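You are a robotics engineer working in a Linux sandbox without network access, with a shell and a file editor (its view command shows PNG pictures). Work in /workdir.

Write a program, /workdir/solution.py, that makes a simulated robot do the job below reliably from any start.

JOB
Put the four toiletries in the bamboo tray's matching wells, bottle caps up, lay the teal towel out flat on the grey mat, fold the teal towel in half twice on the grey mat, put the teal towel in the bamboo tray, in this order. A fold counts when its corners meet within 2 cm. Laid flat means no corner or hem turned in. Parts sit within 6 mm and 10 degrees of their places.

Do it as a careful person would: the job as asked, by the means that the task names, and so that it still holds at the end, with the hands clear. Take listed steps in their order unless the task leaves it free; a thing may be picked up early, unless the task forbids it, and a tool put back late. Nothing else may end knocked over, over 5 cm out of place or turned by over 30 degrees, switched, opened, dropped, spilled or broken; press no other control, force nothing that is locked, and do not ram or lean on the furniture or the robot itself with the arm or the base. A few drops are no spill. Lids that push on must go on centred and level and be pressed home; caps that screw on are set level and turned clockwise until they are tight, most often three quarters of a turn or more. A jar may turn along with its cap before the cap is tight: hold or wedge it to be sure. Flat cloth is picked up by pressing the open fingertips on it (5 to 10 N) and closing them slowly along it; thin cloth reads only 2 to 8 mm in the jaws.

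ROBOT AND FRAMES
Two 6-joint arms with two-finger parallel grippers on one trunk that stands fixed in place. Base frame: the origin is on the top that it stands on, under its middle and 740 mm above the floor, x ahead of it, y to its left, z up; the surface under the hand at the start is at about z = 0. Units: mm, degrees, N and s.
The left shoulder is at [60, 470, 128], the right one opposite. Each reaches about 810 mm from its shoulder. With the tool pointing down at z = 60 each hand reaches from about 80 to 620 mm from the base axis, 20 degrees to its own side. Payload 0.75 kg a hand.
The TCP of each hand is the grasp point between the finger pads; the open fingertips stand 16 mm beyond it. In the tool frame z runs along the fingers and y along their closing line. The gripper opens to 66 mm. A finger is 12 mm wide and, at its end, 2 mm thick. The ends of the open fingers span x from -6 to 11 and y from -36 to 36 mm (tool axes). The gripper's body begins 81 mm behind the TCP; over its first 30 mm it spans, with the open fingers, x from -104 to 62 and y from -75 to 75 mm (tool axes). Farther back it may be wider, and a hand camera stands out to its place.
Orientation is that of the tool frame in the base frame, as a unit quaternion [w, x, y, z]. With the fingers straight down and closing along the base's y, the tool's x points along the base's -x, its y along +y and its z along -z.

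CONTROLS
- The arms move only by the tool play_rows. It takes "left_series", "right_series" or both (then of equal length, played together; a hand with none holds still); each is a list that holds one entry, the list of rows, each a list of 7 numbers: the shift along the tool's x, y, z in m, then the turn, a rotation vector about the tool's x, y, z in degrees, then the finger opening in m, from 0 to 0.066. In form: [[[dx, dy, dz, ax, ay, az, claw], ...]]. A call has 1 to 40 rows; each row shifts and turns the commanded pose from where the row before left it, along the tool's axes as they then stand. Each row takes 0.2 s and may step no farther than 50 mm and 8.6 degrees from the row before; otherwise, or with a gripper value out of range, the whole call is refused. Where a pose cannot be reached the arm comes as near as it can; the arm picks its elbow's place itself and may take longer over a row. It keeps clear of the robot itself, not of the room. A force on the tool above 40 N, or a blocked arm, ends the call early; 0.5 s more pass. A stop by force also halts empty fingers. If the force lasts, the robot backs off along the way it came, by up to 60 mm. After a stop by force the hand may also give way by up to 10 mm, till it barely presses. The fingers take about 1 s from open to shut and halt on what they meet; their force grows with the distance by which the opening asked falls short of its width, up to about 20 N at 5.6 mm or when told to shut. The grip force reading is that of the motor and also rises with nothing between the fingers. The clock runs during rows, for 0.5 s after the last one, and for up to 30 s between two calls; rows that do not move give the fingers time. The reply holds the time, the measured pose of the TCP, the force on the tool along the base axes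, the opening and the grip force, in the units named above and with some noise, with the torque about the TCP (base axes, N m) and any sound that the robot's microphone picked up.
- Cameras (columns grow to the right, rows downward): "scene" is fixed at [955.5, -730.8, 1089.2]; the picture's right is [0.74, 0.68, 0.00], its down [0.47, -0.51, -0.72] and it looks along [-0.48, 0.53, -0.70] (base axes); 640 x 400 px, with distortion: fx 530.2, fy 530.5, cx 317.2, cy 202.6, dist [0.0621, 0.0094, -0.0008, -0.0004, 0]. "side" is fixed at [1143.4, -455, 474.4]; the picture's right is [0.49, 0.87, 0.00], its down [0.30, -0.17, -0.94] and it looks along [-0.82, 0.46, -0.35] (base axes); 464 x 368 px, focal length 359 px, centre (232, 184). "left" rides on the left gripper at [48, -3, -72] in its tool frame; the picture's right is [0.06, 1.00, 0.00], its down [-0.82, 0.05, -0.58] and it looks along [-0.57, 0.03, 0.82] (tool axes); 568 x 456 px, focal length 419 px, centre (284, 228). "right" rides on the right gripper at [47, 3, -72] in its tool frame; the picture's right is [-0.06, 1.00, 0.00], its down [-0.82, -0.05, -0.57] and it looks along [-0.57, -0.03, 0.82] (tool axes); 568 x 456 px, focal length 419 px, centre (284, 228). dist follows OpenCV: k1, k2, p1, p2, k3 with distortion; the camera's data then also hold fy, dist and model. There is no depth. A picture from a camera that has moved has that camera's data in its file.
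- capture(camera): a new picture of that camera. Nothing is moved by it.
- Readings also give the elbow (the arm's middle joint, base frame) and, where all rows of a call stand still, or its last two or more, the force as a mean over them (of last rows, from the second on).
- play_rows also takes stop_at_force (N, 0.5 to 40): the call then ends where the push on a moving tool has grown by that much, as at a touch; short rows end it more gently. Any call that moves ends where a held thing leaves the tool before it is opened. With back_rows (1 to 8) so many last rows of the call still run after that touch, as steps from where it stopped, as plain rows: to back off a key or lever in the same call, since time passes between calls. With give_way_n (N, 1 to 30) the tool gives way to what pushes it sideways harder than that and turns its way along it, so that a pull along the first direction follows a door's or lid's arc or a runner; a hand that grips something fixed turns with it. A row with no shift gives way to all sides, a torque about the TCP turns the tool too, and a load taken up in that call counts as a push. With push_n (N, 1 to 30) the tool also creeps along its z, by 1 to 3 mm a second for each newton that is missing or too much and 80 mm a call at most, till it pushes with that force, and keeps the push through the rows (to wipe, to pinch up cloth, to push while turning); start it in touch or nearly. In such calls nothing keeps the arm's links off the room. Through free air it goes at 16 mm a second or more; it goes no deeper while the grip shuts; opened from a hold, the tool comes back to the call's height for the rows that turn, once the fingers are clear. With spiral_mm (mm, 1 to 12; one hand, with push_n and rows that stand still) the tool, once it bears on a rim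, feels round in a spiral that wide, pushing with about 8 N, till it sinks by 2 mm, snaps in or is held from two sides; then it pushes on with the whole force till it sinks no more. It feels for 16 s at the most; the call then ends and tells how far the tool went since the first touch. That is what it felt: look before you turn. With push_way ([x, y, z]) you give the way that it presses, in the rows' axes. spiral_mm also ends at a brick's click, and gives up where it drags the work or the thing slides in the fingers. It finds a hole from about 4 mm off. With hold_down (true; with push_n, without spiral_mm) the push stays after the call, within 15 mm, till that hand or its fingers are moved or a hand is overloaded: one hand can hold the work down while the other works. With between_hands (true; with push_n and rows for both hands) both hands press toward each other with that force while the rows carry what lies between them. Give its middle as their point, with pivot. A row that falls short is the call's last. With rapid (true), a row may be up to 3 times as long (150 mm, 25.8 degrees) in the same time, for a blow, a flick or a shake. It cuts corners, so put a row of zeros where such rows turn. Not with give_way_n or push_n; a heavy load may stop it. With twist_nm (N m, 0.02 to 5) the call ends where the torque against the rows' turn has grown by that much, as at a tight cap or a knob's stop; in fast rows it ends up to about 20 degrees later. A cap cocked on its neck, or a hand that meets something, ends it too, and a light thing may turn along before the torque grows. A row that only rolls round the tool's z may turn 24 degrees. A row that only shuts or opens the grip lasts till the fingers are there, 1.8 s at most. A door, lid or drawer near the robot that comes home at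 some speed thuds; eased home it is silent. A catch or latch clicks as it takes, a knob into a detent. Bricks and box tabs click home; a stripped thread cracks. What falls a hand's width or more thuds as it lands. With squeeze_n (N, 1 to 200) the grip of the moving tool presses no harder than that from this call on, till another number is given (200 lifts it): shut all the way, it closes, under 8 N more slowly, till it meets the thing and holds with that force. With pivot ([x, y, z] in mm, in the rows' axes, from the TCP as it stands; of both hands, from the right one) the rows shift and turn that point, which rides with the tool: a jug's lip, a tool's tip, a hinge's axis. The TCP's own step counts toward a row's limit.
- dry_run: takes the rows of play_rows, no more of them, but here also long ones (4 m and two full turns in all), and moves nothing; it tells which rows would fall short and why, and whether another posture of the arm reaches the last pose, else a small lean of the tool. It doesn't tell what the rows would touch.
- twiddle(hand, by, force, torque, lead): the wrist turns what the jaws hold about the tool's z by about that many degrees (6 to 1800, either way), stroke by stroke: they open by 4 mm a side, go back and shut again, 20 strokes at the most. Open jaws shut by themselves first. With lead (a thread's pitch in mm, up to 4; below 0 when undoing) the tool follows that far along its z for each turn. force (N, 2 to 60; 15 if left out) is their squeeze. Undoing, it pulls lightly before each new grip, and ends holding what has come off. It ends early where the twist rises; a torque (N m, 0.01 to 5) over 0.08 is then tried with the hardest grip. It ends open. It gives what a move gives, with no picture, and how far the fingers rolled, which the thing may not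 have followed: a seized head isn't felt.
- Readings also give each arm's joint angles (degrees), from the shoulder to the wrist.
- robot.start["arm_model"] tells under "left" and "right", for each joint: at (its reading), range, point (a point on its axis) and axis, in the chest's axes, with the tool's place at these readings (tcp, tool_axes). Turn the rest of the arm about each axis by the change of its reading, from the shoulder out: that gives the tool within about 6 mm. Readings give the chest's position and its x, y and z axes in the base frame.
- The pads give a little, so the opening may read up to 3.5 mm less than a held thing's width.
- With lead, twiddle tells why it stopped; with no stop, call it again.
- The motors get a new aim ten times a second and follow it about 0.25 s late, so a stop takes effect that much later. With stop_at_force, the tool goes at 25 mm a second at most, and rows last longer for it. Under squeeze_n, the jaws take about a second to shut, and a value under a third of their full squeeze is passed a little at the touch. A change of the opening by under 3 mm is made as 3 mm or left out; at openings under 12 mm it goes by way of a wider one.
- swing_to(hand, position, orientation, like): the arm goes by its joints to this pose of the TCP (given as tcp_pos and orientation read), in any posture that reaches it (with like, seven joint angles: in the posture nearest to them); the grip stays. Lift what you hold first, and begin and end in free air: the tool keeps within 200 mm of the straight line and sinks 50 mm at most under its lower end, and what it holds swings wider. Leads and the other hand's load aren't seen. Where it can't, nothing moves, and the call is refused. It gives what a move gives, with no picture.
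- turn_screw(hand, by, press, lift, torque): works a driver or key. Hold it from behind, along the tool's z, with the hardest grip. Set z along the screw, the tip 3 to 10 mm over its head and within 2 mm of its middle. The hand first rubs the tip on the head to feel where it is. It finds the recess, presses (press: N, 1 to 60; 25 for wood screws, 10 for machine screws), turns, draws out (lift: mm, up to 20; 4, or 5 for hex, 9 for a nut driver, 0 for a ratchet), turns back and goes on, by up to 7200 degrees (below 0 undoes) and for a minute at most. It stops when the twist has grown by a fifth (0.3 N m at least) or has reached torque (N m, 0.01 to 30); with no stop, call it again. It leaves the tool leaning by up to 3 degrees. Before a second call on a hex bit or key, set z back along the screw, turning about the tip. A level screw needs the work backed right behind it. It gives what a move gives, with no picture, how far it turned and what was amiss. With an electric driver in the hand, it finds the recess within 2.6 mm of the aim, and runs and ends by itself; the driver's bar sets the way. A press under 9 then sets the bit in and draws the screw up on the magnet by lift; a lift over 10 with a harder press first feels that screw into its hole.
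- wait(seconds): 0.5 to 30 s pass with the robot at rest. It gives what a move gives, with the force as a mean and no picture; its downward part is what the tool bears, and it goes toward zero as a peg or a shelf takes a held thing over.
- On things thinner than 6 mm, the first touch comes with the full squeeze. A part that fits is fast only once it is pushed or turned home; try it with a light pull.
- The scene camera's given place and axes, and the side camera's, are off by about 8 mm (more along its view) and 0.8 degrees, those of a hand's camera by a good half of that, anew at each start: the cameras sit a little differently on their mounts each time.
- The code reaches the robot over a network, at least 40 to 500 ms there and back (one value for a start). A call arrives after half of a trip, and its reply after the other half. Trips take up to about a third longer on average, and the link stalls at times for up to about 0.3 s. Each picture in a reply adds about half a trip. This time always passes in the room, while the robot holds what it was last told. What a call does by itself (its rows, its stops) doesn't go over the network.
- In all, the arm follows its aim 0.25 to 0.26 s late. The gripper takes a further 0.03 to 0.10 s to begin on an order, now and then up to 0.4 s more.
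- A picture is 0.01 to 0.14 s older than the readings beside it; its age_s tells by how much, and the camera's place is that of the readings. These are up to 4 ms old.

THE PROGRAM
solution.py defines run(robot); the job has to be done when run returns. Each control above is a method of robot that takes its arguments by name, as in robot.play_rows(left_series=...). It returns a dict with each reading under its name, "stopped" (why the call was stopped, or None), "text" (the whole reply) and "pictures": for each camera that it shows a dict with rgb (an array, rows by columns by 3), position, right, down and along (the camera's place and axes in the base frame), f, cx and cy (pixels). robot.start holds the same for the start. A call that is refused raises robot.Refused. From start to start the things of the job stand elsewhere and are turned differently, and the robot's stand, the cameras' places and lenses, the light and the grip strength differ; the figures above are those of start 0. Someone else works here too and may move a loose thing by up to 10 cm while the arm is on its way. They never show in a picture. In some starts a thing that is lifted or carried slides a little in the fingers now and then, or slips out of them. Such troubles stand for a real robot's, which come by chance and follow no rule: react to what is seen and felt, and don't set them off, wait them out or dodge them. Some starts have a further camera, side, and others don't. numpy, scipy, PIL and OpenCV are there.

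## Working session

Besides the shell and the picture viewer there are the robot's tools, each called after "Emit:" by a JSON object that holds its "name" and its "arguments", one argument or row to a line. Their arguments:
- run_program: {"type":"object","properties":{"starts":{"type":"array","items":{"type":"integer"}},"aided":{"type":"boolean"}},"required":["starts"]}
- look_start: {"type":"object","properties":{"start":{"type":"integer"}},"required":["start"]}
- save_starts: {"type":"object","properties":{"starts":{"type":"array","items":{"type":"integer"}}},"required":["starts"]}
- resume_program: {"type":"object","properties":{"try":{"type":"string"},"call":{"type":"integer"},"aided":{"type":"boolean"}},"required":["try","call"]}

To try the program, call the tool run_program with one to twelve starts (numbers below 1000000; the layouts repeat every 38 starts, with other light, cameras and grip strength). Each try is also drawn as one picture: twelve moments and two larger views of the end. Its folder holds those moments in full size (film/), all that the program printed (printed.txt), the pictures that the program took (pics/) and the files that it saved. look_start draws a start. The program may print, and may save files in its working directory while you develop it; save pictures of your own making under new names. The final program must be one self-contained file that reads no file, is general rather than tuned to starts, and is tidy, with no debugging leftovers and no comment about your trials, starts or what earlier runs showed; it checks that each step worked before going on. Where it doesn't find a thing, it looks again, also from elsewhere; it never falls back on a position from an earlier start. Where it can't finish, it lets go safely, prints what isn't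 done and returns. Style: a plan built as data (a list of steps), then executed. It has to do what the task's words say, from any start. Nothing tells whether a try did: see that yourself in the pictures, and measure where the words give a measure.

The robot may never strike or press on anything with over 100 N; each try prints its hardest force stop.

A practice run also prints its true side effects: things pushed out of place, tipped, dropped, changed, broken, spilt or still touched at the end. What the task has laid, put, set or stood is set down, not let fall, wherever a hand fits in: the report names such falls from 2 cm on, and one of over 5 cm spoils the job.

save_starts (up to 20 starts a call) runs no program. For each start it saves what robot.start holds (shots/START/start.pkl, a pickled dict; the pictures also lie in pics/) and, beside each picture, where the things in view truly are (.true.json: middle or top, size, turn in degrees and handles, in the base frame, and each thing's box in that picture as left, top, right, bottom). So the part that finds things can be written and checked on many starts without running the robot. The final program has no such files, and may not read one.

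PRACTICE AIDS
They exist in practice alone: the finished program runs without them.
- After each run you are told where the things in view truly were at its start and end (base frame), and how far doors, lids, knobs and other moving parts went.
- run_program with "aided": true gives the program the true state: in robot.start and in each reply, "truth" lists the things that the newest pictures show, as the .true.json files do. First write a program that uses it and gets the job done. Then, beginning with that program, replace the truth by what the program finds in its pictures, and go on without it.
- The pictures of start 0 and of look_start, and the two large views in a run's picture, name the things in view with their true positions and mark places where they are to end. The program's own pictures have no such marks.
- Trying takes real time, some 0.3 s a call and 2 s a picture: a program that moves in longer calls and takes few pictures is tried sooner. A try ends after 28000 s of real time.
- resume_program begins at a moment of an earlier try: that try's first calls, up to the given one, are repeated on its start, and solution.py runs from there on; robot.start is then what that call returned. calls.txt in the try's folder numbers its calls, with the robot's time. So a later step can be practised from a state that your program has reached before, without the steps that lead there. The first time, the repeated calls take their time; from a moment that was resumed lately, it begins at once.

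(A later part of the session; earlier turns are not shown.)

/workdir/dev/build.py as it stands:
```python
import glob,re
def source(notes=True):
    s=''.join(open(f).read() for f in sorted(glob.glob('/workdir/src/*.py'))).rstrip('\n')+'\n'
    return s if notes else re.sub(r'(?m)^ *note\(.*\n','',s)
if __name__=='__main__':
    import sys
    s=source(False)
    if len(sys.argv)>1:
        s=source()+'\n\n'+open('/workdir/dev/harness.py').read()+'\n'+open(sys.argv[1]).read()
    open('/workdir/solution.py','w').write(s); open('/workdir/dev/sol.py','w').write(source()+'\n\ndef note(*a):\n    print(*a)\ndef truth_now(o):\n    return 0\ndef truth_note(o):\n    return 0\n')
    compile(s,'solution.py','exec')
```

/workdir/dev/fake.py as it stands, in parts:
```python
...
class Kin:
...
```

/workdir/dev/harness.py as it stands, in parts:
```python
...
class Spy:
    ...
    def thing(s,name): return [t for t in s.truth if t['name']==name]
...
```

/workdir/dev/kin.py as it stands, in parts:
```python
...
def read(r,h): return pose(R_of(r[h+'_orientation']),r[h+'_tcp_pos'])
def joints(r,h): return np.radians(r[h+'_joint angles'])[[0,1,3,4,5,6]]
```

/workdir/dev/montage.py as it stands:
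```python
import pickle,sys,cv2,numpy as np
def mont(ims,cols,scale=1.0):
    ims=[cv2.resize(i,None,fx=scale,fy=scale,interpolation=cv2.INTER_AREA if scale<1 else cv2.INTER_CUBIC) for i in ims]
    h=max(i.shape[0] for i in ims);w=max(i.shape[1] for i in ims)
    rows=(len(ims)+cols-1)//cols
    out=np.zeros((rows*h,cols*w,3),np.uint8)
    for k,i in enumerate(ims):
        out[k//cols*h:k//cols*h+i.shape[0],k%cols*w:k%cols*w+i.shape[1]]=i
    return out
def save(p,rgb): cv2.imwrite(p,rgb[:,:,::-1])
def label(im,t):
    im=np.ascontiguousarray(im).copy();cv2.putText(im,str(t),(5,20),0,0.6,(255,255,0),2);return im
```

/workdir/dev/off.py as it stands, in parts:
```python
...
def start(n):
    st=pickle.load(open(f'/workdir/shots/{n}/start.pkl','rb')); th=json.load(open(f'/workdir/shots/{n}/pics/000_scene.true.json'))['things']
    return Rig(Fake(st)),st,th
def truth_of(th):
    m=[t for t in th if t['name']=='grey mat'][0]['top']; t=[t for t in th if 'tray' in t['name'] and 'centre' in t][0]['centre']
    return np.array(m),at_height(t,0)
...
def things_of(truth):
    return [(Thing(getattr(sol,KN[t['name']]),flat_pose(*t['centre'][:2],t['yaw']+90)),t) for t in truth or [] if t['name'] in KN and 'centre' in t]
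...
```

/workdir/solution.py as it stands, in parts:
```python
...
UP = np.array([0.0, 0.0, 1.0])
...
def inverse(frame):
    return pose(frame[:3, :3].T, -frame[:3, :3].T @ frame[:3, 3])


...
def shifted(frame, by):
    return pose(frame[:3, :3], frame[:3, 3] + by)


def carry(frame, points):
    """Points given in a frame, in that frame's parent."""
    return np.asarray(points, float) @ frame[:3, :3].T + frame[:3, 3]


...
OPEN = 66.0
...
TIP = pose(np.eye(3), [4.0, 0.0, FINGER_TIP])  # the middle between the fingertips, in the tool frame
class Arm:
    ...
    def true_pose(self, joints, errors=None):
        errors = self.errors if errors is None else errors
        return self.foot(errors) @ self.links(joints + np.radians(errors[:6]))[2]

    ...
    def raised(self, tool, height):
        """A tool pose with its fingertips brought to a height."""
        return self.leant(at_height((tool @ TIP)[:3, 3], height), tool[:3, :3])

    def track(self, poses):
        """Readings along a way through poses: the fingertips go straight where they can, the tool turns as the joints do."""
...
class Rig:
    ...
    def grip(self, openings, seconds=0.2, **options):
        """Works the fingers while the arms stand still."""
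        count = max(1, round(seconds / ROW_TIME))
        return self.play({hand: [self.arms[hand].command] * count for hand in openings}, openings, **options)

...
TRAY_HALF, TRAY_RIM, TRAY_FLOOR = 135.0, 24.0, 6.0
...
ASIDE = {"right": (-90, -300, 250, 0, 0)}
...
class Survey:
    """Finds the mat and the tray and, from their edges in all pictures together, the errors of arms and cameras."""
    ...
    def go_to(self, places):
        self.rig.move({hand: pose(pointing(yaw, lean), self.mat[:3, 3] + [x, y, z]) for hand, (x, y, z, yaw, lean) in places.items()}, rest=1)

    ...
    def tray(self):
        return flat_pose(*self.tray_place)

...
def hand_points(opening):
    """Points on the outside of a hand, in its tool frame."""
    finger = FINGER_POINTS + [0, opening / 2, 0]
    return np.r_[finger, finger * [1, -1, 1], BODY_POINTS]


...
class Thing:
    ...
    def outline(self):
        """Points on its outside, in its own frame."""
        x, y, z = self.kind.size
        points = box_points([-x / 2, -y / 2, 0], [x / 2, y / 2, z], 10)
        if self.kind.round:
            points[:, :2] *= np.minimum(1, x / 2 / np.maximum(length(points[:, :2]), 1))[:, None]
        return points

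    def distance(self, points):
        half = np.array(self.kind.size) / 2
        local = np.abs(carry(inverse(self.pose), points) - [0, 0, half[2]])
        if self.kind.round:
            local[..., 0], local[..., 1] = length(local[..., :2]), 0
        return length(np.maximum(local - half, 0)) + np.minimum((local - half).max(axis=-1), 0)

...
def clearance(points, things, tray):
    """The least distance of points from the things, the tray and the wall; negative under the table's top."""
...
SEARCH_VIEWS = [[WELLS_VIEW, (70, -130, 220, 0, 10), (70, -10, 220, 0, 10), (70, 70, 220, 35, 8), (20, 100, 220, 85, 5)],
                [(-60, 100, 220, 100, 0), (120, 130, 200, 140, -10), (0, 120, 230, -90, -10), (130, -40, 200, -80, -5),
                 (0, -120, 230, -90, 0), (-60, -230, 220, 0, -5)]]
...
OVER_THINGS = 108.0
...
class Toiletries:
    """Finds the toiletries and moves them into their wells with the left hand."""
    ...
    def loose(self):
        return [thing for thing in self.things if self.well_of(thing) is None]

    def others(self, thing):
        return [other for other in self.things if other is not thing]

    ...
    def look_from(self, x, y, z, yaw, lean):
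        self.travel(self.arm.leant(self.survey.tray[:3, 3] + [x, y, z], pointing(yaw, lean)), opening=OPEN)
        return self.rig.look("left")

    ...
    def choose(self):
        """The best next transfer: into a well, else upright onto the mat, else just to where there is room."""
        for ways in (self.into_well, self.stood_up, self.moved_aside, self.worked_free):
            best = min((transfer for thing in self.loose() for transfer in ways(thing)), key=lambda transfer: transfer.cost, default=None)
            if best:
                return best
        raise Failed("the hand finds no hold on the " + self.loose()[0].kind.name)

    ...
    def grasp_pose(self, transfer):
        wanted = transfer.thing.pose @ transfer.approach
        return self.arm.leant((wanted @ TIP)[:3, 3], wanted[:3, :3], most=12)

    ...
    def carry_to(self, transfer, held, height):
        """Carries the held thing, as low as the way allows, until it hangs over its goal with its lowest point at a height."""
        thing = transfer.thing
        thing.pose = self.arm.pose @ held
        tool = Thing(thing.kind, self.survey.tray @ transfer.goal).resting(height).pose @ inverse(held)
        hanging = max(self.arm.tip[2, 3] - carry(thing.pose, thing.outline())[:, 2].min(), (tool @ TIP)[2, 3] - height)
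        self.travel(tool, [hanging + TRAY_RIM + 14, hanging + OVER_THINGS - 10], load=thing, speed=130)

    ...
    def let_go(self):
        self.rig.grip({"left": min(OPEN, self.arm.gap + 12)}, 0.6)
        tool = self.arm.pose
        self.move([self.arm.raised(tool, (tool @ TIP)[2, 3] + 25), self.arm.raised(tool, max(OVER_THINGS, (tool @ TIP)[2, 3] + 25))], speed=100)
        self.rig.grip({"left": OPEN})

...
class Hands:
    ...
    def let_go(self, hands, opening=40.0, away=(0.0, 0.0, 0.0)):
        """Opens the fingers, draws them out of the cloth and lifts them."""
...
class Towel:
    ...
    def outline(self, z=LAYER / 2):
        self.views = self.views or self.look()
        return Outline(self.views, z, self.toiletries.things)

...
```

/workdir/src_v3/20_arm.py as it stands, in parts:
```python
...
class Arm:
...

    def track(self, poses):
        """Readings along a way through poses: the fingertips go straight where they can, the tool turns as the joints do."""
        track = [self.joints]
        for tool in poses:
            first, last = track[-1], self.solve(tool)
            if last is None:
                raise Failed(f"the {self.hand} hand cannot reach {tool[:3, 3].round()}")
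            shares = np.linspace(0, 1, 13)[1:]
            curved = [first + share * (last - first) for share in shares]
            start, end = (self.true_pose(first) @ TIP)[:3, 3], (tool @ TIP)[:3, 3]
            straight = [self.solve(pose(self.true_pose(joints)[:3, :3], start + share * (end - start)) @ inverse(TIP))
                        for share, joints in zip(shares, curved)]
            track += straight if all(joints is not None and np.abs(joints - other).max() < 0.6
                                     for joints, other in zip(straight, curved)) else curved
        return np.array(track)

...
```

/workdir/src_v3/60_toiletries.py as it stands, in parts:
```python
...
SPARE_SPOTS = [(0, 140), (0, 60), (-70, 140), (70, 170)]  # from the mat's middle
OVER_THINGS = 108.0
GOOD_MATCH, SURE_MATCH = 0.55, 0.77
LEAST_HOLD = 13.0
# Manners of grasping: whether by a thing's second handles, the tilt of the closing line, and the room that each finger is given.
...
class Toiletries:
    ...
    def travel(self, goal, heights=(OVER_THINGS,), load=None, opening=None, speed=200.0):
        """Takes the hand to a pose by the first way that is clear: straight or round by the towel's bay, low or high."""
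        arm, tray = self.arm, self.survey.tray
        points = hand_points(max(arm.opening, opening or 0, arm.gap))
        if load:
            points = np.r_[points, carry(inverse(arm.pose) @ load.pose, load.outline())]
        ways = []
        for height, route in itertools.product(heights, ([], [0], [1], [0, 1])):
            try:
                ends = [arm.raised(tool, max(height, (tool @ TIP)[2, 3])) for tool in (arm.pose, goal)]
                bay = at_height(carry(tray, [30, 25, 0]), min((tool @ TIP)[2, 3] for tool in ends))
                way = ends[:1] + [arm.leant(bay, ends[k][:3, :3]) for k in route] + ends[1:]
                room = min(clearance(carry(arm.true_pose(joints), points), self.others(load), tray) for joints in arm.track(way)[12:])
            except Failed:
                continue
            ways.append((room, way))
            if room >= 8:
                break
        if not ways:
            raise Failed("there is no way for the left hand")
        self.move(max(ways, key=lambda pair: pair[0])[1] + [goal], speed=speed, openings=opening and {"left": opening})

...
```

```bash
cd /workdir && cat src/30_view.py; cat dev/harness.py; cat dev/chk_shift.py; cat dev/chk_moves.py | head -40; cat dev/looks.py; ls runs | cut -c1-3 | uniq -c | tail -25
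```

```text
# ---------------------------------------------------------------- pictures

FINGER_PIECES = [np.array([[x, y, z] for z, xs, ys in piece for x in xs for y in ys], float) for piece in (
    [(16, (-2, 10), (0, 2)), (-24, (-8, 19), (0, 14)), (-52, (-13, 24), (0, 24))],
    [(-42, (-30, 24), (2, 45)), (-60, (-60, 24), (2, 45))])]


def box_points(low, high, step):
    """Points all over the faces of a box."""
    axes = [np.linspace(a, b, int(np.ceil((b - a) / step)) + 1) for a, b in zip(low, high)]
    points = np.stack(np.meshgrid(*axes), axis=-1).reshape(-1, 3)
    return points[np.any((points == low) | (points == high), axis=1)]


def finger_pieces(gap):
    """The convex pieces of both fingers, in the tool frame."""
    return [(piece + [0, gap / 2, 0]) * [1, side, 1] for side in (-1, 1) for piece in FINGER_PIECES]


BODY_PIECES = [box_points([-104, -75, -111], [62, 75, -81], 19), box_points([26, -24, -100], [74, 24, -54], 16),
               box_points([-45, -45, -240], [45, 45, -111], 45)]


def limb_points(arm):
    """Clouds of points whose hulls hold an arm."""
    elbow, wrist, _ = arm.links(arm.joints)
    ball = box_points([-55] * 3, [55] * 3, 110)
    hand = [carry(arm.pose, piece) for piece in finger_pieces(arm.gap) + BODY_PIECES]
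    return hand + [np.r_[ball + elbow, ball + end] for end in (wrist, arm.shoulder)]


def given_camera_pose(picture):
    axes = np.column_stack([picture["right"], picture["down"], picture["along"]])
    return pose(Rotation.from_matrix(axes).as_matrix(), picture["position"])


def sample(image, pixels, order=1):
    return ndimage.map_coordinates(image, [pixels[..., 1], pixels[..., 0]], order=order, mode="nearest")


class View:
    """A picture without lens distortion and colour cast, its colour measures and the way to its camera's true pose."""

    def __init__(self, rig, camera, picture):
        self.rig, self.camera = rig, camera
        self.arm = rig.arms.get(camera)
        self.given_pose = given_camera_pose(picture)
        self.focal = np.array([picture["f"], picture.get("fy", picture["f"])])
        self.centre = np.array([picture["cx"], picture["cy"]]) - 0.5
        rgb = np.asarray(picture["rgb"], np.float32) * rig.colour_gains[camera]
        if "dist" in picture:
            lens = np.array([[self.focal[0], 0, self.centre[0]], [0, self.focal[1], self.centre[1]], [0, 0, 1]])
            rgb = cv2.undistort(rgb, lens, np.asarray(picture["dist"], float))
        self.rgb = cv2.GaussianBlur(rgb, (0, 0), 0.7)
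        red, green, blue = np.moveaxis(self.rgb, 2, 0)
        self.light = self.rgb.mean(axis=2)
        self.yellow = ((red + green) / 2 - blue) / (self.light + 10)
        self.red = (red - green) / (self.light + 10)
        self.size = np.array(self.light.shape[::-1])
        self.tones = np.stack([np.log(self.light + 10), 1.5 * self.yellow, 1.5 * self.red], axis=-1)
        self.paint = {"pink": (self.red > 0.18) & (self.yellow < 0.5 * self.red) & (self.light > 40),
                      "red": (self.red > 0.5) & (self.yellow > 0.4 * self.red) & (self.light > 20),
                      "green": (self.red < -0.25) & (self.yellow > -0.06) & (self.light > 20),
                      "glossy": (self.red < 0.2) & (self.yellow > -0.15) & (self.light > 15),
                      "white": (np.abs(self.red) < 0.18) & (self.yellow < 0.16) & (self.light > 40)}
        self.limbs = [cloud for arm in rig.arms.values() if arm is not self.arm for cloud in limb_points(arm)]
        if self.arm:
            self.joints, self.gap = self.arm.joints.copy(), self.arm.gap

    def pose_with(self, errors):
        if self.arm:
            return self.arm.true_pose(self.joints, errors) @ self.arm.mount(errors)
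        return self.given_pose @ nudge(errors)

    @property
    def pose(self):
        return self.pose_with(self.arm.errors if self.arm else self.rig.scene_error)

    def project(self, points, camera=None):
        local = carry(inverse(self.pose if camera is None else camera), points)
        return local[..., :2] / np.maximum(local[..., 2:], 1.0) * self.focal + self.centre

    def ground(self, pixels, z=0.0):
        """Where the rays of pixels meet the level z."""
        camera = self.pose
        flat = (np.asarray(pixels, float) - self.centre) / self.focal
        rays = np.concatenate([flat, np.ones_like(flat[..., :1])], axis=-1) @ camera[:3, :3].T
        return camera[:3, 3] + rays * ((z - camera[2, 3]) / np.minimum(rays[..., 2:], -1e-3))

    def inside(self, pixels, margin=2):
        return np.all((pixels >= margin) & (pixels <= self.size - 1 - margin), axis=-1)

    def top_view(self, image, low, high, step, z=0.0):
        """A measure of this picture laid out on a level grid: rows run along x, columns along y; nan where unseen."""
        x, y = np.meshgrid(np.arange(low[0], high[0], step), np.arange(low[1], high[1], step), indexing="ij")
        pixels = self.project(np.stack([x, y, np.full_like(x, z, float)], axis=-1))
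        return np.where(self.inside(pixels), sample(image, pixels), np.nan)

    def cover(self, clouds, margin=4):
        """True where the hulls of these clouds of points are in the picture."""
        mask = np.zeros(self.light.shape, np.uint8)
        for cloud in clouds:
            if carry(inverse(self.pose), cloud)[:, 2].min() > 5:
                cv2.fillConvexPoly(mask, cv2.convexHull(np.clip(self.project(cloud), -5000, 5000).round().astype(np.int32)), 1)
        return cv2.dilate(mask, np.ones((2 * margin + 1, 2 * margin + 1))) > 0

    def at(self, image, pixels):
        """The image's values at the nearest pixels."""
        cells = np.clip(np.rint(pixels), 0, self.size - 1).astype(int)
        return image[cells[..., 1], cells[..., 0]]

    @cached_property
    def fingers(self):
        """True where the camera's own fingers hide the room."""
        mask = np.zeros(self.light.shape, np.uint8)
        if self.arm:
            for piece in finger_pieces(self.gap):
                corners = self.project(piece, self.arm.mount())
                cv2.fillConvexPoly(mask, cv2.convexHull(np.clip(corners, -5000, 5000).round().astype(np.int32)), 1)
        return cv2.dilate(mask, np.ones((9, 9))) > 0

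    def find_edges(self, edges, camera, reach, test, hidden=None):
        """Seeks each edge point across its edge, up to reach pixels away, where test(inner, outer) holds.

        Gives the indices of the points found, their pixels and the edges' normals in the picture.
        """
        pixels = self.project(edges.points, camera)
        tangents = self.project(edges.points + 0.5 * edges.tangents, camera) - pixels
        outward = self.project(edges.points + 0.5 * edges.outward, camera) - pixels
        normals = unit(tangents[:, ::-1] * [1, -1])
        normals *= np.where(np.sum(normals * outward, axis=1) < 0, -1, 1)[:, None]
        steps = np.arange(-reach - 3, reach + 3.01, 0.5)
        lines = pixels[:, None] + normals[:, None] * steps[None, :, None]
        usable = self.inside(lines, 1) & (carry(inverse(camera), edges.points)[:, 2:] > 20)
        if hidden is not None:
            usable &= sample(hidden.astype(np.uint8), lines, 0) == 0
        colours = np.stack([sample(image, lines) for image in (self.light, self.yellow, self.red)])
        count = len(steps) - 12
        inner, outer = (Colour(*colours[:, :, first:first + count]) for first in (1, 11))
        slope = (colours[0, :, 7:7 + count] - colours[0, :, 5:5 + count]) * np.sign(outer.light - inner.light)
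        strength = slope * (test(inner, outer) & usable[:, :count] & usable[:, 12:])
        index, best = np.arange(len(pixels)), np.clip(np.argmax(strength, axis=1), 1, count - 2)
        before, peak, after = (slope[index, best + k] for k in (-1, 0, 1))
        found = (strength[index, best] > 3) & (peak >= np.maximum(before, after))
        offset = steps[best + 6] + 0.25 * (before - after) / np.minimum(before - 2 * peak + after, -1e-6)
        return index[found], (pixels + normals * offset[:, None])[found], normals[found]


@dataclass
class Colour:
    light: np.ndarray
    yellow: np.ndarray
    red: np.ndarray


@dataclass
class Edges:
    """Points on the edges of a thing, each with its edge's direction and the way out."""
    points: np.ndarray
    tangents: np.ndarray
    outward: np.ndarray

    def __add__(self, other):
        return Edges(np.r_[self.points, other.points], np.r_[self.tangents, other.tangents], np.r_[self.outward, other.outward])

    def moved(self, frame):
        return Edges(carry(frame, self.points), self.tangents @ frame[:3, :3].T, self.outward @ frame[:3, :3].T)


def straight_edge(start, end, outward, step):
    start, end = np.array(start, float), np.array(end, float)
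    count = max(2, int(length(end - start) / step))
    points = start + (end - start) * ((np.arange(count) + 0.5) / count)[:, None]
    return Edges(points, np.tile(unit(end - start), (count, 1)), np.tile(np.array(outward, float), (count, 1)))


def rectangle_edges(centre, size, step):
    corners = np.add(centre, np.array([[-1, -1, 0], [1, -1, 0], [1, 1, 0], [-1, 1, 0]]) * [size[0] / 2, size[1] / 2, 0])
    sides = [straight_edge(a, b, np.cross(unit(b - a), UP), step) for a, b in zip(corners, np.roll(corners, -1, axis=0))]
    return sum(sides[1:], sides[0])


def circle_edges(centre, radius, count=24):
    outward = np.array([along(angle) for angle in np.arange(count) * 360 / count])
    return Edges(centre + radius * outward, np.cross(UP, outward), outward)

import pickle as _pk, time as _tm, traceback as _tb
np.set_printoptions(precision=1,suppress=True,linewidth=200)
class Spy:
    def __init__(s,robot):
        s._r=robot; s.start=s.start0=robot.start; s.Refused=robot.Refused; s.n=0; s.truth=robot.start.get('truth'); s.t=0; s.t0=_tm.time()
        s.f=open('log.pkl','wb'); _pk.dump(('start',{},robot.start),s.f); s.dbg=open('dbg.txt','w'); s.rig=None
        globals()['SPY']=s
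    def __getattr__(s,name):
        fn=getattr(s._r,name)
        def call(**kw):
            r=fn(**kw); s.n+=1; s.t=r.get('time_s',s.t); s.last=r
            if r.get('truth'): s.truth=r['truth']
            d={k:v for k,v in r.items() if k!='text'}
            if s.rig: d['state']=dict(errors={h:a.errors.copy() for h,a in s.rig.arms.items()},scene=s.rig.scene_error.copy(),cmd={h:a.command.copy() for h,a in s.rig.arms.items()})
            _pk.dump((name,kw,d),s.f); s.f.flush()
            if r['stopped']: dbg('STOP',r['stopped'])
            for k in r:
                if 'short' in k: dbg('SHORT',k,r[k])
            return r
        return call
    def thing(s,name): return [t for t in s.truth if t['name']==name]
def dbg(*a):
    print(f'[{SPY.n} {SPY.t:.0f}s]',*a,file=SPY.dbg,flush=True)
def readlog(d):
    out=[]
    with open(d+'/log.pkl','rb') as f:
        while True:
            try: out.append(_pk.load(f))
            except EOFError: return out
def tw():
    t=SPY.thing('teal towel') if SPY.truth else None
    return t[0] if t else None
def twc():
    t=tw(); return np.array(t['own_corners']) if t else None
def snap(g,cams=('scene',),note=''):
    vs=[g.look(c) for c in cams]; t=tw()
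    dbg(note,'corners',t and t['own_corners'],'open',t and t.get('lies_open'),'top',t and t['top_z'])
    return vs
def st(g,h,note=''):
    a=g.arms[h]; r=SPY.last
    dbg(note,h,a.pose[:3,3],'gap',a.gap,'F',r.get(h+'_wrist_force'),'grip',r.get(h+'_grip_force'))
def keep(g,sv,name='state.pkl',**more):
    _pk.dump(dict(n=SPY.n,start=SPY.start0,errors={h:a.errors for h,a in g.arms.items()},scene=g.scene_error,cmd={h:a.command for h,a in g.arms.items()},opening={h:a.opening for h,a in g.arms.items()},mat=sv.mat_place,tray=sv.tray_place,more=more),open(name,'wb'))
    dbg('KEPT',name,'call',SPY.n)
class _R: pass
def restore(robot,path):
    d=_pk.load(open(path,'rb')); f=_R(); f.start=d['start']; g=Rig(f); g.robot=robot; robot.rig=g; robot.start0=d['start']; robot.n=d['n']
    for h,a in g.arms.items(): a.errors=d['errors'][h]; a.command=d['cmd'][h]; a.opening=d['opening'][h]
    g.scene_error=d['scene']; g.take(robot.wait(seconds=0.5))
    sv=Survey.__new__(Survey); sv.rig=g; sv.views=[]; sv.mat_place=d['mat']; sv.tray_place=d['tray']
    return g,sv,d['more']

def note(*a):
    dbg(*[round(float(x),2) if isinstance(x,(float,np.floating)) else x for x in a])
def truth_note(o):
    t=tw()
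    if not t: return ''
    return f"open {t['lies_open']} top {t['top_z']} own {np.array(t['own_corners']).astype(int).tolist()} seen {[(*c.point[:2].round().astype(int).tolist(),round(c.angle)) for c in o.corners()]}"
def truth_now(g):
    g.look('scene'); t=tw()
    return t and np.array(t['own_corners']).astype(int).tolist()
def quad_note(o):
    cs,stray=o.quad(); P=np.array([c.point[:2] for c in cs]); C=twc()
    d=np.linalg.norm(C[:,None,:2]-C[None,:,:2],axis=2)
    dbg('QUAD',P.round().astype(int).tolist(),'sides',length(P-np.roll(P,1,axis=0)),'ang',[round(c.angle) for c in cs],'stray',round(stray,1),'pairs',d[np.triu_indices(4,1)].round().astype(int).tolist())
import sys,re; sys.path.insert(0,'/workdir/dev')
from looks import *
np.set_printoptions(precision=0,suppress=True,linewidth=200)
ims=[]
for run in sys.argv[1:]:
    txt=open(run+'/dbg.txt').read(); V=views_of(run,22)
    for m in re.finditer(r'\[(\d+) \d+s\] MOVE once',txt):
        a=int(m[1]); b=int(re.search(r'\[(\d+) \d+s\] pinched',txt[m.end():])[1])
        va=[v for v in V if v[0]<=a and v[1].camera=='scene'][-1]; vb=[v for v in V if v[0]<=b and v[1].camera=='scene'][-1]
        res=[]
        for v in (va,vb):
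            t=towel_of(v[2]); C=np.array(t['own_corners']); C=C[np.argsort(C[:,0])[:2]]; C=C[np.argsort(C[:,1])]; o=Outline([v[1]])
            idx=[np.argmin(length(o.points-at_height(c,0))) for c in C]
            res.append((C[:,:2],np.array([o.corner_at(i,60).point[:2] for i in idx]),[o.seen[i-12:i+12].mean().round(1) if i>12 else o.seen[i] for i in idx])); ims.append(top([v[1]],o,t,run[9:],lo=np.array([130,-370]),hi=np.array([630,290]),step=2.0))
        print(run[5:],'true',(res[1][0]-res[0][0]).tolist(),'seen',(res[1][1]-res[0][1]).round().tolist(),res[0][2],res[1][2])
save('/workdir/view/a.png',mont(ims,6,1.0))
import sys,time; sys.path.insert(0,'/workdir/dev')
from looks import *
def towel_for(run,vs):
    d=pickle.load(open(run+'/cal.pkl','rb')); g=vs[0].rig; sv=Survey(g); sv.mat_place=d['mat']; sv.tray_place=d['tray']
    return Towel(g,sv,Toiletries(g,sv))
import sys; sys.path.insert(0,'/workdir/dev')
from chk_towel import *
def looks(run,first=22):
    out=[]
    for G in groups(run,first):
        if len(G)<2 or not any(v[1].camera=='scene' for v in G): continue
        vs=sorted([v[1] for v in G],key=lambda v:v.camera!='scene'); t=[towel_of(v[2]) for v in G if towel_of(v[2])]; t=t[0] if t else None
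        try: o=Outline(vs)
        except Failed: o=None
        out.append((G[0][0],vs,o,t))
    return out
if __name__=='__main__':
    sel=sys.argv[1]; ims=[]; cols=int(sys.argv[2])
    for run in sys.argv[3:]:
        L=eval(f'looks(run)[{sel}]')
        ims+=[top(vs,o,t,f"{run[9:]} {i} {t and t['lies_open']}",lo=np.array([130,-570]),hi=np.array([630,270]),step=2.5) for i,vs,o,t in L]
    save('/workdir/view/a.png',mont(ims,cols,1.0))
     12 024
      6 025
     12 026
     12 027
     12 028
     12 029
      1 030
      1 031
      1 032
     12 033
     12 034
     12 035
      1 036
      1 037
      1 038
     12 039
      1 040
     12 041
     12 042
      4 043
      3 044
     12 046
     12 047
      1 048
      1 049
```

```bash
cd /workdir && for r in 029 033 034 035 039 041 042 043; do ls -d runs/${r}_* | head -1 | xargs -I{} sh -c 'echo {} $(ls {})'; done; cat dev/chk_towel.py | head -50; grep -h "tray\|follow" runs/029_start*/dbg.txt | head -30; grep -h " follow" runs/0[23]*_start*/dbg.txt | awk '{print $NF}' | sort -n | head -20 | tr '\n' ' '
```

```text
runs/029_start10 cal.pkl calls.txt dbg.txt film film.png flat.pkl log.pkl once.pkl packed.pkl pics printed.txt solution.py twice.pkl
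runs/033_start1 cal.pkl calls.txt dbg.txt film film.png log.pkl pics printed.txt solution.py step1.pkl step2.pkl step3.pkl step4.pkl step5.pkl step6.pkl
runs/034_start10 calls.txt dbg.txt film film.png log.pkl pics printed.txt solution.py
runs/035_start50 cal.pkl calls.txt dbg.txt film film.png log.pkl pics printed.txt solution.py step1.pkl step2.pkl step3.pkl step4.pkl step5.pkl step6.pkl
runs/039_start62 cal.pkl calls.txt dbg.txt film film.png log.pkl pics printed.txt solution.py step1.pkl step2.pkl step3.pkl step4.pkl step5.pkl step6.pkl
runs/041_start1026 calls.txt film film.png pics printed.txt solution.py
runs/042_start1038 calls.txt film film.png pics printed.txt solution.py
runs/043_start1002 calls.txt dbg.txt film film.png log.pkl pics printed.txt solution.py
import sys,time; sys.path.insert(0,'/workdir/dev')
from off import *
def towel_of(t):
    x=[x for x in t or [] if 'towel' in x['name']]; return x[0] if x else None
def groups(run,first=0):
    out=[]
    for v in views_of(run,first):
        if out and v[0]-out[-1][-1][0]<=2 and np.allclose(v[1].rig.arms['left'].joints,out[-1][-1][1].rig.arms['left'].joints) and np.allclose(v[1].rig.arms['right'].joints,out[-1][-1][1].rig.arms['right'].joints): out[-1].append(v)
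        else: out.append([v])
    return out
LO,HI=np.array([100,-620]),np.array([680,520])
def top(views,o=None,t=None,txt='',lo=LO,hi=HI,step=2.0,z=2):
    ims=[]
    for v in views:
        ims.append(np.stack([v.top_view(np.where(v.fingers,np.nan,v.rgb[...,k]),lo,hi,step,z) for k in range(3)],-1))
    im=ims[0]
    for m in ims[1:]: im=np.where(np.isnan(im),m,im)
    im=np.ascontiguousarray(np.clip(np.nan_to_num(im)*1.3,0,255).astype(np.uint8)[::-1,::-1])
    def px(p): return (int(round(im.shape[1]-1-(p[1]-lo[1])/step)),int(round(im.shape[0]-1-(p[0]-lo[0])/step)))
    if o is not None:
        for p,s in zip(o.points,o.seen): cv2.circle(im,px(p),0,(255,255,0) if s else (255,0,255),-1)
        for c in o.corners():
            cv2.line(im,px(c.point),px(c.point+37*c.inward),(255,255,255) if c.square else (255,128,0),1)
    if t:
        for k,p in enumerate(t['own_corners']): cv2.circle(im,px(p),2,(255,0,0),-1); cv2.putText(im,str(k),px(p),0,0.45,(255,60,60),1)
    return label(im,txt)
if __name__=='__main__':
    ims=[]
    for run in sys.argv[1:]:
        for G in groups(run):
            if not any(v[1].camera=='scene' for v in G): continue
            vs=sorted([v[1] for v in G],key=lambda v:v.camera!='scene'); t=[towel_of(v[2]) for v in G if towel_of(v[2])]; t=t[0] if t else None
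            if not t or t['top_z']>90: continue
            t0=time.time(); o=Outline(vs); q,fl=o.quad()
            print(run,G[0][0],len(vs),'open',t['lies_open'],'area',round(o.open,3),'stray',round(fl,1),[(round(c.angle),round(c.blunt,1),round(min(length(np.array(t['own_corners'])[:,:2]-c.point[:2])))) for c in q],round(time.time()-t0,2))
            ims.append(top(vs,o,t,f'{run[:3]} {G[0][0]}',hi=np.array([640,300])))
    save('/workdir/view/a.png',mont(ims[:15],3,1.0))
[159 304s] QUAD [[253, -242], [535, -237], [531, 178], [246, 176]] sides [418.  282.6 414.9 284.6] ang [91, 85, 87, 93] stray 8.0 pairs [283, 499, 418, 409, 503, 284]
[179 342s] QUAD [[267, -241], [397, -236], [401, 180], [261, 179]] sides [420.  130.2 415.3 140.1] ang [90, 92, 88, 98] stray 9.8 pairs [4, 407, 417, 411, 421, 11]
[201 375s] QUAD [[257, -168], [401, -156], [404, 42], [258, 40]] sides [207.9 144.6 197.4 146. ] ang [88, 100, 88, 94] stray 3.7 pairs [4, 4, 4, 4, 8, 8]
[219 415s] QUAD [[244, 328], [453, 327], [439, 471], [250, 463]] sides [135.1 208.7 144.2 189.4] ang [90, 89, 96, 97] stray 5.3 pairs [13, 14, 11, 7, 8, 4]
[149 321s] QUAD [[278, -287], [568, -292], [570, 128], [284, 129]] sides [416.5 289.1 420.  286.2] ang [87, 91, 90, 86] stray 9.3 pairs [285, 503, 410, 418, 502, 284]
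[169 363s] QUAD [[295, -288], [431, -286], [437, 130], [302, 133]] sides [420.8 135.7 416.  135.8] ang [90, 94, 91, 92] stray 7.6 pairs [2, 411, 417, 410, 416, 6]
[191 402s] QUAD [[292, -168], [440, -166], [444, 35], [304, 37]] sides [205.6 148.6 200.8 140.3] ang [88, 94, 99, 99] stray 5.0 pairs [4, 1, 7, 4, 9, 8]
[212 450s] QUAD [[286, 275], [495, 266], [486, 413], [292, 415]] sides [140.1 209.5 146.8 194. ] ang [98, 87, 92, 94] stray 6.2 pairs [4, 5, 8, 3, 11, 13]
[108 228s] QUAD [[229, -238], [515, -241], [514, 180], [231, 176]] sides [413.8 285.7 420.6 282.6] ang [88, 90, 93, 92] stray 7.8 pairs [285, 502, 409, 418, 502, 284]
[128 262s] QUAD [[248, -241], [380, -238], [384, 180], [247, 181]] sides [421.4 132.  418.  136.1] ang [89, 97, 91, 93] stray 7.8 pairs [9, 419, 416, 411, 408, 3]
[154 303s] QUAD [[235, -174], [385, -163], [380, 32], [233, 33]] sides [207.5 149.9 195.6 146.9] ang [90, 95, 95, 96] stray 5.5 pairs [11, 9, 7, 2, 4, 2]
[172 346s] QUAD [[235, 325], [442, 322], [437, 465], [242, 464]] sides [139.8 207.2 142.9 195. ] ang [94, 87, 94, 95] stray 6.5 pairs [13, 4, 6, 9, 7, 3]
    cs,stray=o.quad(); P=np.array([c.point[:2] for c in cs]); C=twc()
[111 206s] QUAD [[289, -292], [574, -288], [569, 125], [288, 124]] sides [416.2 284.9 413.  280.4] ang [93, 90, 93, 93] stray 6.7 pairs [281, 502, 418, 413, 503, 284]
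[135 240s] QUAD [[308, -290], [448, -293], [437, 125], [294, 122]] sides [411.9 140.1 418.4 143.4] ang [87, 85, 87, 91] stray 7.7 pairs [2, 406, 418, 408, 420, 17]
[157 278s] QUAD [[302, -165], [450, -149], [440, 47], [295, 45]] sides [210.6 148.4 196.6 145. ] ang [91, 96, 101, 98] stray 5.9 pairs [3, 7, 11, 6, 13, 10]
[182 324s] QUAD [[294, 274], [491, 276], [491, 420], [295, 418]] sides [143.9 196.7 143.9 195.9] ang [92, 88, 92, 89] stray 11.2 pairs [35, 30, 24, 27, 31, 8]
[92 166s] QUAD [[228, -181], [512, -186], [511, 232], [230, 230]] sides [411.6 283.4 418.3 280.9] ang [91, 95, 91, 87] stray 8.8 pairs [285, 500, 410, 417, 504, 284]
[112 197s] QUAD [[243, -185], [377, -183], [380, 232], [248, 235]] sides [419.8 134.3 415.5 132.7] ang [92, 95, 94, 92] stray 7.8 pairs [2, 411, 418, 411, 418, 8]
[134 234s] QUAD [[244, -172], [390, -172], [396, 29], [258, 36]] sides [208.4 145.5 200.3 138. ] ang [90, 93, 101, 97] stray 5.2 pairs [3, 3, 7, 6, 7, 8]
[152 271s] QUAD [[236, 376], [435, 368], [431, 512], [237, 515]] sides [138.9 199.4 143.8 194.9] ang [96, 89, 89, 95] stray 8.3 pairs [5, 4, 6, 6, 10, 10]
[114 225s] QUAD [[228, -235], [515, -239], [517, 184], [231, 185]] sides [420.1 287.1 423.3 285.9] ang [88, 90, 88, 85] stray 8.5 pairs [283, 503, 413, 418, 504, 284]
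[134 262s] QUAD [[245, -232], [382, -234], [387, 186], [251, 189]] sides [421.  137.2 419.9 136.3] ang [93, 94, 92, 84] stray 6.5 pairs [11, 411, 418, 406, 413, 8]
[160 305s] QUAD [[243, -169], [391, -165], [392, 32], [249, 37]] sides [206.2 148.5 197.3 143.3] ang [88, 98, 106, 87] stray 8.3 pairs [13, 7, 9, 7, 5, 6]
[178 347s] QUAD [[227, 329], [436, 313], [436, 460], [246, 475]] sides [147.6 209.7 147.6 190.7] ang [89, 84, 91, 93] stray 5.0 pairs [8, 4, 9, 5, 7, 10]
[153 311s] QUAD [[237, -239], [522, -238], [526, 176], [238, 180]] sides [419.4 285.4 414.  287.2] ang [87, 90, 85, 92] stray 9.6 pairs [285, 504, 408, 419, 501, 285]
[173 347s] QUAD [[249, -236], [383, -237], [390, 182], [253, 185]] sides [420.7 134.3 419.1 137.2] ang [89, 92, 94, 94] stray 8.1 pairs [8, 412, 410, 418, 416, 3]
[195 386s] QUAD [[244, -166], [391, -161], [399, 39], [248, 43]] sides [209.1 147.4 200.  151.1] ang [89, 95, 91, 89] stray 3.6 pairs [8, 4, 3, 7, 7, 1]
[213 425s] QUAD [[247, 328], [452, 326], [446, 472], [252, 467]] sides [139.1 204.7 146.8 194.4] ang [90, 89, 92, 96] stray 4.5 pairs [4, 13, 5, 13, 8, 9]
6 10 15 19 19 19 19 19 20 20 20 20 21 21 21 21 22 22 22 22 
```

```bash
cd /workdir && cat dev/off.py; grep -h "choose\|grip \|hold\| tray \|lined\|entered\|follow\|seated" runs/039_start62/dbg.txt | head -50; grep -h "\] tray " runs/03[359]_start*/dbg.txt | python3 -c "
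import sys,re,numpy as np
A=np.array([[float(x) for x in re.findall(r'-?\d+\.\d*',l.split('tray')[1])] for l in sys.stdin]); n=np.linalg.norm(A[:,:2],axis=1); print(len(A),np.percentile(n,[50,90,99,100]))"
```

```text
import sys,pickle,json,glob;sys.path.insert(0,'/workdir/dev')
import sol
from sol import *
from montage import mont,save,label
np.set_printoptions(precision=2,suppress=True,linewidth=200)
class Fake:
    def __init__(s,st): s.start=st
def start(n):
    st=pickle.load(open(f'/workdir/shots/{n}/start.pkl','rb')); th=json.load(open(f'/workdir/shots/{n}/pics/000_scene.true.json'))['things']
    return Rig(Fake(st)),st,th
def truth_of(th):
    m=[t for t in th if t['name']=='grey mat'][0]['top']; t=[t for t in th if 'tray' in t['name'] and 'centre' in t][0]['centre']
    return np.array(m),at_height(t,0)
def readlog(d):
    out=[]
    with open(d+'/log.pkl','rb') as f:
        while True:
            try: out.append(pickle.load(f))
            except EOFError: return out
KN={'boxed soap':'SOAP','toothpaste carton':'CARTON','little shampoo bottle':'BOTTLE'}
BALANCE=[True]
def gains_of(st):
    g=Rig(Fake(st)); sv=Survey(g); scene=View(g,'scene',st['pictures']['scene'])
    sv.mat_place=best_fit(scene, np.clip(scene.yellow, -0.15, 0.25), MAT_EDGES, 0, range(-20, 21, 2), 7)[0]
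    for c in g.colour_gains: sv.balance(View(g,c,st['pictures'][c]))
    return g.colour_gains
def views_of(run,first=0,cams=('left','right','scene')):
    """(call, View, truth, reply) for each capture; every View has its own rig."""
    L=readlog(run if '/' in run else '/workdir/runs/'+run); out=[]; st0=L[0][2]
    if not all(h in st0.get('pictures',{}) for h in HANDS):
        n0=run.split('start')[-1]; first_run=sorted(glob.glob(f'/workdir/runs/*_start{n0}/log.pkl'))
        st0=next(s for s in (pickle.load(open(f,'rb'))[2] for f in first_run) if all(h in s.get('pictures',{}) for h in HANDS))
    gains=gains_of(st0) if BALANCE[0] else Rig(Fake(st0)).colour_gains
    for i,(n,kw,d) in enumerate(L):
        if 'left_orientation' in d: last=d
        if n=='capture' and i>=first and kw['camera'] in cams:
            g=Rig(Fake(st0)); g.take(last)
            if 'state' in d:
                for h in HANDS: g.arms[h].errors=d['state']['errors'][h]
                g.scene_error=d['state']['scene']
            g.colour_gains=gains
            out.append((i,View(g,kw['camera'],d['pictures'][kw['camera']]),d.get('truth'),d))
    return out
def things_of(truth):
    return [(Thing(getattr(sol,KN[t['name']]),flat_pose(*t['centre'][:2],t['yaw']+90)),t) for t in truth or [] if t['name'] in KN and 'centre' in t]
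def load_corner(f):
    d=pickle.load(open(f,'rb')); vs=[]
    for cam,r,last in d['views']:
        g=Rig(Fake(d['start'])); g.take(last)
        for h in HANDS: g.arms[h].errors=r['state']['errors'][h]
        g.scene_error=r['state']['scene']; vs.append(View(g,cam,r['pictures'][cam]))
    d['views']=vs; return d
[23 38s] DONE find the mat and the tray pairs [106, 166, 146, 227, 251, 195]
[33 54s] follow [-0.1 -0.2] 574
[33 54s] choose into_well soap [587.8 203.4  11.2] [ 0.1 -0.  -1. ] -73
[39 69s] grip 0.0 47.42
[52 90s] follow [0.2 0.1] 575
[52 90s] choose into_well shampoo [577.5 331.7  32.9] [ 0.  0. -1.] -62
[58 106s] grip 28.3 30.14
[60 110s] hold [0.4 0.1 0.7] [-0.   0.6  0.1] 0.99
[60 110s] tray [0.  0.2 0.1] 107
[62 113s] hold [ 0.  -0.  -0.1] [ 0.  -0.   0.1] 0.99
[62 113s] tray [ 0.1  0.4 -0.2] 82
[65 118s] lined [-0.9 -0.2 -0.3]
[67 119s] hold [ 0.3 -0.  -0.1] [0.  0.2 0.1] 0.96
[67 119s] entered [-0.1 -0.8  0.3]
[72 126s] follow [-0.3 -0.1] 153
[72 126s] seated [ 0.2 -0.8 -0.2] [-0.9  0.  -0.2] 1.0
[72 126s] choose into_well shampoo [562.5 431.5  32. ] [ 0. -0. -1.] -59
[78 140s] grip 28.3 30.06
[80 144s] hold [ 0.4 -0.2  0.4] [0.6 0.5 0.1] 0.99
[80 144s] tray [ 0.6  0.3 -0.4] 82
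[82 146s] hold [ 0.  -0.1  0. ] [0.  0.  0.1] 1.0
[82 146s] tray [ 0.5  0.3 -0.4] 80
[85 151s] lined [ 0.9  0.3 -1.2]
[87 153s] hold [ 0.3 -0.  -0. ] [0.  0.3 0.1] 0.97
[87 153s] entered [-0.2  0.3  0.1]
[92 160s] follow [-0.5  0.1] 200
[92 160s] seated [-0.6 -0.1 -0.3] [-0.1  1.  -0.1] 1.0
[92 160s] choose into_well soap [563.6 149.7  11.7] [ 0.1 -0.  -1. ] -39
[98 173s] grip 45.5 47.42
[100 176s] hold [-0.3  0.3  1.2] [-0.3  0.7 -0.2] 0.82
[100 176s] tray [-0.  -0.3 -0. ] 1
[102 179s] hold [-0.   0.1  0. ] [-0.3  0.1 -0. ] 0.88
[102 179s] tray [-0.  -0.3 -0. ] 1
[105 184s] lined [-0.7  0.  -0.4]
[107 186s] hold [-0.   0.1 -0.2] [-0.2 -0.5 -0. ] 0.82
[107 186s] entered [-0.3 -0.   1. ]
[112 193s] follow [ 0.4 -0.4] 21
[112 193s] seated [ 0.5 -0.7  0.2] [ 0.1  0.1 -0.3] 1.0
[112 193s] choose stood_up toothpaste [431.3 536.7  38.1] [ 0.3  0.5 -0.8] -11
[118 208s] grip 38.4 40.17
[120 214s] hold [-0.8 -0.2  0.4] [ 0.2 -0.6  0.2] 0.99
[125 223s] choose into_well toothpaste [505.5  89.5  38. ] [ 0.1  0.1 -1. ] -58
[131 234s] grip 38.2 40.0
[133 238s] hold [-0.1  0.3  1. ] [-0.1  0.3 -0.2] 0.99
[133 238s] tray [ 0.6 -0.5  0.4] 43
[135 240s] hold [-0.  0.  0.] [-0.  0. -0.] 0.99
[135 240s] tray [ 0.5 -0.5  0.5] 46
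[138 245s] lined [-0.9  0.3 -0.6]
[140 247s] hold [-2.3 -0.2 -0.1] [ 0.2 -1.7  0. ] 0.82
[140 247s] entered [-1.4  1.7 -0.1]
292 [0.5        1.01832227 1.56031087 1.83847763]
```

```bash
cd /workdir && cp -r src src_v3_keep 2>/dev/null; ls shots | wc -l; cat > dev/chk_routes.py <<'E'
"""Offline: the finely sampled room along every travel of the toiletries step, from true places."""
import sys,time,os; sys.path.insert(0,'/workdir/dev')
from fake import *
sol.note=lambda *a:0
res=[]
for n in sys.argv[1:]:
    g,st,th=start(n); sv=Survey(g); m,t=truth_of(th); sv.mat_place=np.r_[m[:2],0]; sv.tray_place=np.r_[t[:2],0]
    g.arms['left'].wall=t[1]+285
    X=Toiletries(g,sv); X.things=[a for a,_ in things_of(th)]
    if len(X.things)<4: print(n,'only',len(X.things)); continue
    k=Kin(g); g.robot=k; k.cloth=30
    for a in g.arms.values():
        a.next=a.joints.copy()
        def commands(path,push=0.0,a=a): a.next=np.array(path[-1]); return list(path)
        a.commands=commands
    sv.go_to(ASIDE); g.look=lambda c:None; arm=X.arm; X.look_from(*SEARCH_VIEWS[0][-1])
    real=X.travel; mv=X.move; cur={}
    def travel(goal,heights=(OVER_THINGS,),load=None,opening=None,speed=200.):
        cur.update(load=load,opening=opening,on=True,t=time.time()); real(goal,heights,load,opening,speed); cur['on']=False
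    def move(way,**o):
        if cur.get('on'):
            dt=time.time()-cur['t']; load=cur['load']; P=hand_points(max(arm.opening,cur['opening'] or 0,arm.gap))
            if load: P=np.r_[P,carry(inverse(arm.pose)@load.pose,load.outline())]
            tr=arm.track(way[:-1])[12:]; s=np.linspace(0,len(tr)-1,8*len(tr)); tr=np.column_stack([np.interp(s,range(len(tr)),c) for c in tr.T])
            rooms=np.array([min(o_.distance(carry(arm.true_pose(j),P)).min() for o_ in X.others(load)) for j in tr])
            res.append((n,bool(load),rooms.min(),rooms[0],rooms[-1],len(way)-3,(way[0]@TIP)[2,3],dt,load and load.kind.name))
        mv(way,**o)
    X.travel=travel; X.move=move
    try:
      for _ in range(8):
        if not X.loose(): break
        tf=X.choose(); thing=tf.thing; above=arm.raised(X.grasp_pose(tf),OVER_THINGS); X.travel(above,opening=OPEN)
        X.move(X.grasp_pose(tf)); k.cloth=tf.width; g.grip({'left':0}); held=inverse(arm.pose)@thing.pose
        X.carry_to(tf,held,TRAY_RIM+20 if tf.well is not None else 20)
        X.move(shifted(sv.tray@tf.goal@inverse(held),UP*1)); thing.pose=sv.tray@tf.goal; X.let_go()
    except Failed as e: print(n,'FAILED',e)
L=[r for r in res if r[1]]; E=[r for r in res if not r[1]]
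for name,R in (('loaded',L),('empty',E)):
    r=np.array([x[2] for x in R]); print(name,len(R),'room<6',(r<6).sum(),'<8',(r<8).sum(),'<10',(r<10).sum(),'<12',(r<12).sum(),'detours',sum(x[5]>0 for x in R),'high',sum(x[6]>115 for x in R),'time',np.round([np.mean([x[7] for x in R]),max(x[7] for x in R)],2))
for x in sorted(res,key=lambda x:x[2])[:14]: print([round(float(v),1) if isinstance(v,(float,np.floating)) else v for v in x])
E
python3 dev/build.py && cp sol_v3.py solution.py && ls shots | tr '\n' ' ' && time timeout 560 python3 dev/chk_routes.py $(seq 0 37)
```

```text
58
0 1 10 11 12 13 14 15 16 17 18 19 2 20 21 22 23 24 25 26 27 28 29 3 30 31 32 33 34 35 36 37 4 5 5000 5001 5002 5003 5004 5005 5006 5007 5008 5009 5010 5011 5012 5013 5014 5015 5016 5017 5018 5019 6 7 8 9 loaded 156 room<6 4 <8 11 <10 18 <12 26 detours 41 high 9 time [0.02 0.15]
empty 156 room<6 0 <8 0 <10 0 <12 0 detours 0 high 38 time [0.01 0.08]
['34', True, 3.8, 189.9, 27.7, 0, 70.0, 0.0, 'shampoo']
['15', True, 4.1, 205.3, 27.3, 0, 70.0, 0.0, 'shampoo']
['10', True, 4.7, 117.8, 27.7, 0, 70.0, 0.0, 'shampoo']
['34', True, 5.4, 58.4, 34.8, 0, 76.0, 0.0, 'toothpaste']
['22', True, 6.6, 63.5, 34.8, 0, 76.0, 0.0, 'toothpaste']
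['14', True, 6.9, 135.9, 27.3, 1, 70.0, 0.0, 'shampoo']
['26', True, 7.1, 83.9, 67.1, 0, 70.0, 0.0, 'shampoo']
['7', True, 7.2, 105.2, 27.7, 1, 70.0, 0.0, 'shampoo']
['30', True, 7.3, 194.8, 27.3, 0, 70.0, 0.0, 'shampoo']
['32', True, 7.5, 184.5, 27.7, 1, 70.0, 0.0, 'shampoo']
['18', True, 7.6, 188.1, 28.9, 0, 76.0, 0.0, 'toothpaste']
['2', True, 8.4, 150.5, 28.3, 1, 70.0, 0.0, 'shampoo']
['16', True, 8.5, 51.3, 67.1, 0, 70.0, 0.0, 'shampoo']
['3', True, 8.6, 188.5, 28.3, 0, 70.0, 0.0, 'shampoo']
real	1m44.445s
user	1m44.255s
sys	0m0.072s
```

```bash
cd /workdir && rm -rf src_v3_keep && diff -r src src_v3 && python3 - <<'E'
import re
p='src/20_arm.py'; s=open(p).read()
s=s.replace('''    def track(self, poses):
        """Readings along a way through poses: the fingertips go straight where they can, the tool turns as the joints do."""''','''    def track(self, poses, count=12):
        """Readings along a way, so many to each of its poses: the fingertips go straight where they can, the tool turns as the joints do."""''')
s=s.replace("shares = np.linspace(0, 1, 13)[1:]","shares = np.linspace(0, 1, count + 1)[1:]")
open(p,'w').write(s)
p='src/60_toiletries.py'; s=open(p).read()
s=s.replace('''OVER_THINGS = 108.0
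''','''OVER_THINGS = 108.0
WAY_ROOM, LEAST_WAY_ROOM, WAY_CHECKS = 13.0, 9.0, 60
''')
s=s.replace('''"""Takes the hand to a pose by the first way that is clear: straight or round by the towel's bay, low or high."""''','''"""Takes the hand to a pose by the clearest way: straight or round by the towel's bay, and high only if no low way has room."""''')
s=s.replace('''                room = min(clearance(carry(arm.true_pose(joints), points), self.others(load), tray) for joints in arm.track(way)[12:])
            except Failed:
                continue
            ways.append((room, way))
            if room >= 8:
                break
''','''                track = arm.track(way, WAY_CHECKS)[WAY_CHECKS:]
            except Failed:
                continue
            room = min(clearance(carry(arm.true_pose(joints), points), self.others(load), tray) for joints in track)
            ways.append((room if height == heights[0] else min(room, LEAST_WAY_ROOM), way))
            if ways[-1][0] >= (WAY_ROOM if height == heights[0] else LEAST_WAY_ROOM):
                break
''')
open(p,'w').write(s)
E
diff -r src_v3 src; python3 dev/build.py && cp sol_v3.py solution.py && time timeout 560 python3 dev/chk_routes.py $(seq 0 37)
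```

```text
diff -r src_v3/20_arm.py src/20_arm.py
104,105c104,105
<     def track(self, poses):
<         """Readings along a way through poses: the fingertips go straight where they can, the tool turns as the joints do."""
---
>     def track(self, poses, count=12):
>         """Readings along a way, so many to each of its poses: the fingertips go straight where they can, the tool turns as the joints do."""
111c111
<             shares = np.linspace(0, 1, 13)[1:]
---
>             shares = np.linspace(0, 1, count + 1)[1:]
diff -r src_v3/60_toiletries.py src/60_toiletries.py
11a12
> WAY_ROOM, LEAST_WAY_ROOM, WAY_CHECKS = 13.0, 9.0, 60
58c59
<         """Takes the hand to a pose by the first way that is clear: straight or round by the towel's bay, low or high."""
---
>         """Takes the hand to a pose by the clearest way: straight or round by the towel's bay, and high only if no low way has room."""
69c70
<                 room = min(clearance(carry(arm.true_pose(joints), points), self.others(load), tray) for joints in arm.track(way)[12:])
---
>                 track = arm.track(way, WAY_CHECKS)[WAY_CHECKS:]
72,73c73,75
<             ways.append((room, way))
<             if room >= 8:
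---
>             room = min(clearance(carry(arm.true_pose(joints), points), self.others(load), tray) for joints in track)
>             ways.append((room if height == heights[0] else min(room, LEAST_WAY_ROOM), way))
>             if ways[-1][0] >= (WAY_ROOM if height == heights[0] else LEAST_WAY_ROOM):
loaded 156 room<6 0 <8 0 <10 1 <12 18 detours 55 high 9 time [0.14 0.62]
empty 156 room<6 0 <8 0 <10 0 <12 0 detours 0 high 38 time [0.06 0.35]
['31', True, 9.1, 191.4, 27.3, 0, 70.0, 0.2, 'shampoo']
['2', True, 10.8, 150.5, 28.3, 1, 70.0, 0.3, 'shampoo']
['7', True, 11.3, 105.2, 27.7, 1, 70.0, 0.4, 'shampoo']
['14', True, 11.3, 135.9, 27.3, 1, 70.0, 0.4, 'shampoo']
['32', True, 11.3, 184.5, 27.7, 1, 70.0, 0.3, 'shampoo']
['0', True, 11.3, 185.7, 27.7, 2, 70.0, 0.4, 'shampoo']
['17', True, 11.3, 178.0, 27.7, 1, 70.0, 0.4, 'shampoo']
['37', True, 11.3, 227.6, 27.3, 1, 70.0, 0.4, 'shampoo']
['20', True, 11.3, 207.1, 27.7, 1, 70.0, 0.4, 'shampoo']
['6', True, 11.3, 218.6, 27.7, 1, 70.0, 0.3, 'shampoo']
['35', True, 11.3, 205.9, 27.7, 2, 70.0, 0.3, 'shampoo']
['33', True, 11.9, 97.5, 140.9, 1, 70.0, 0.4, 'shampoo']
['10', True, 11.9, 117.8, 27.7, 1, 70.0, 0.4, 'shampoo']
['15', True, 11.9, 205.3, 27.3, 1, 70.0, 0.4, 'shampoo']
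real	2m10.729s
user	2m10.763s
sys	0m0.084s
```

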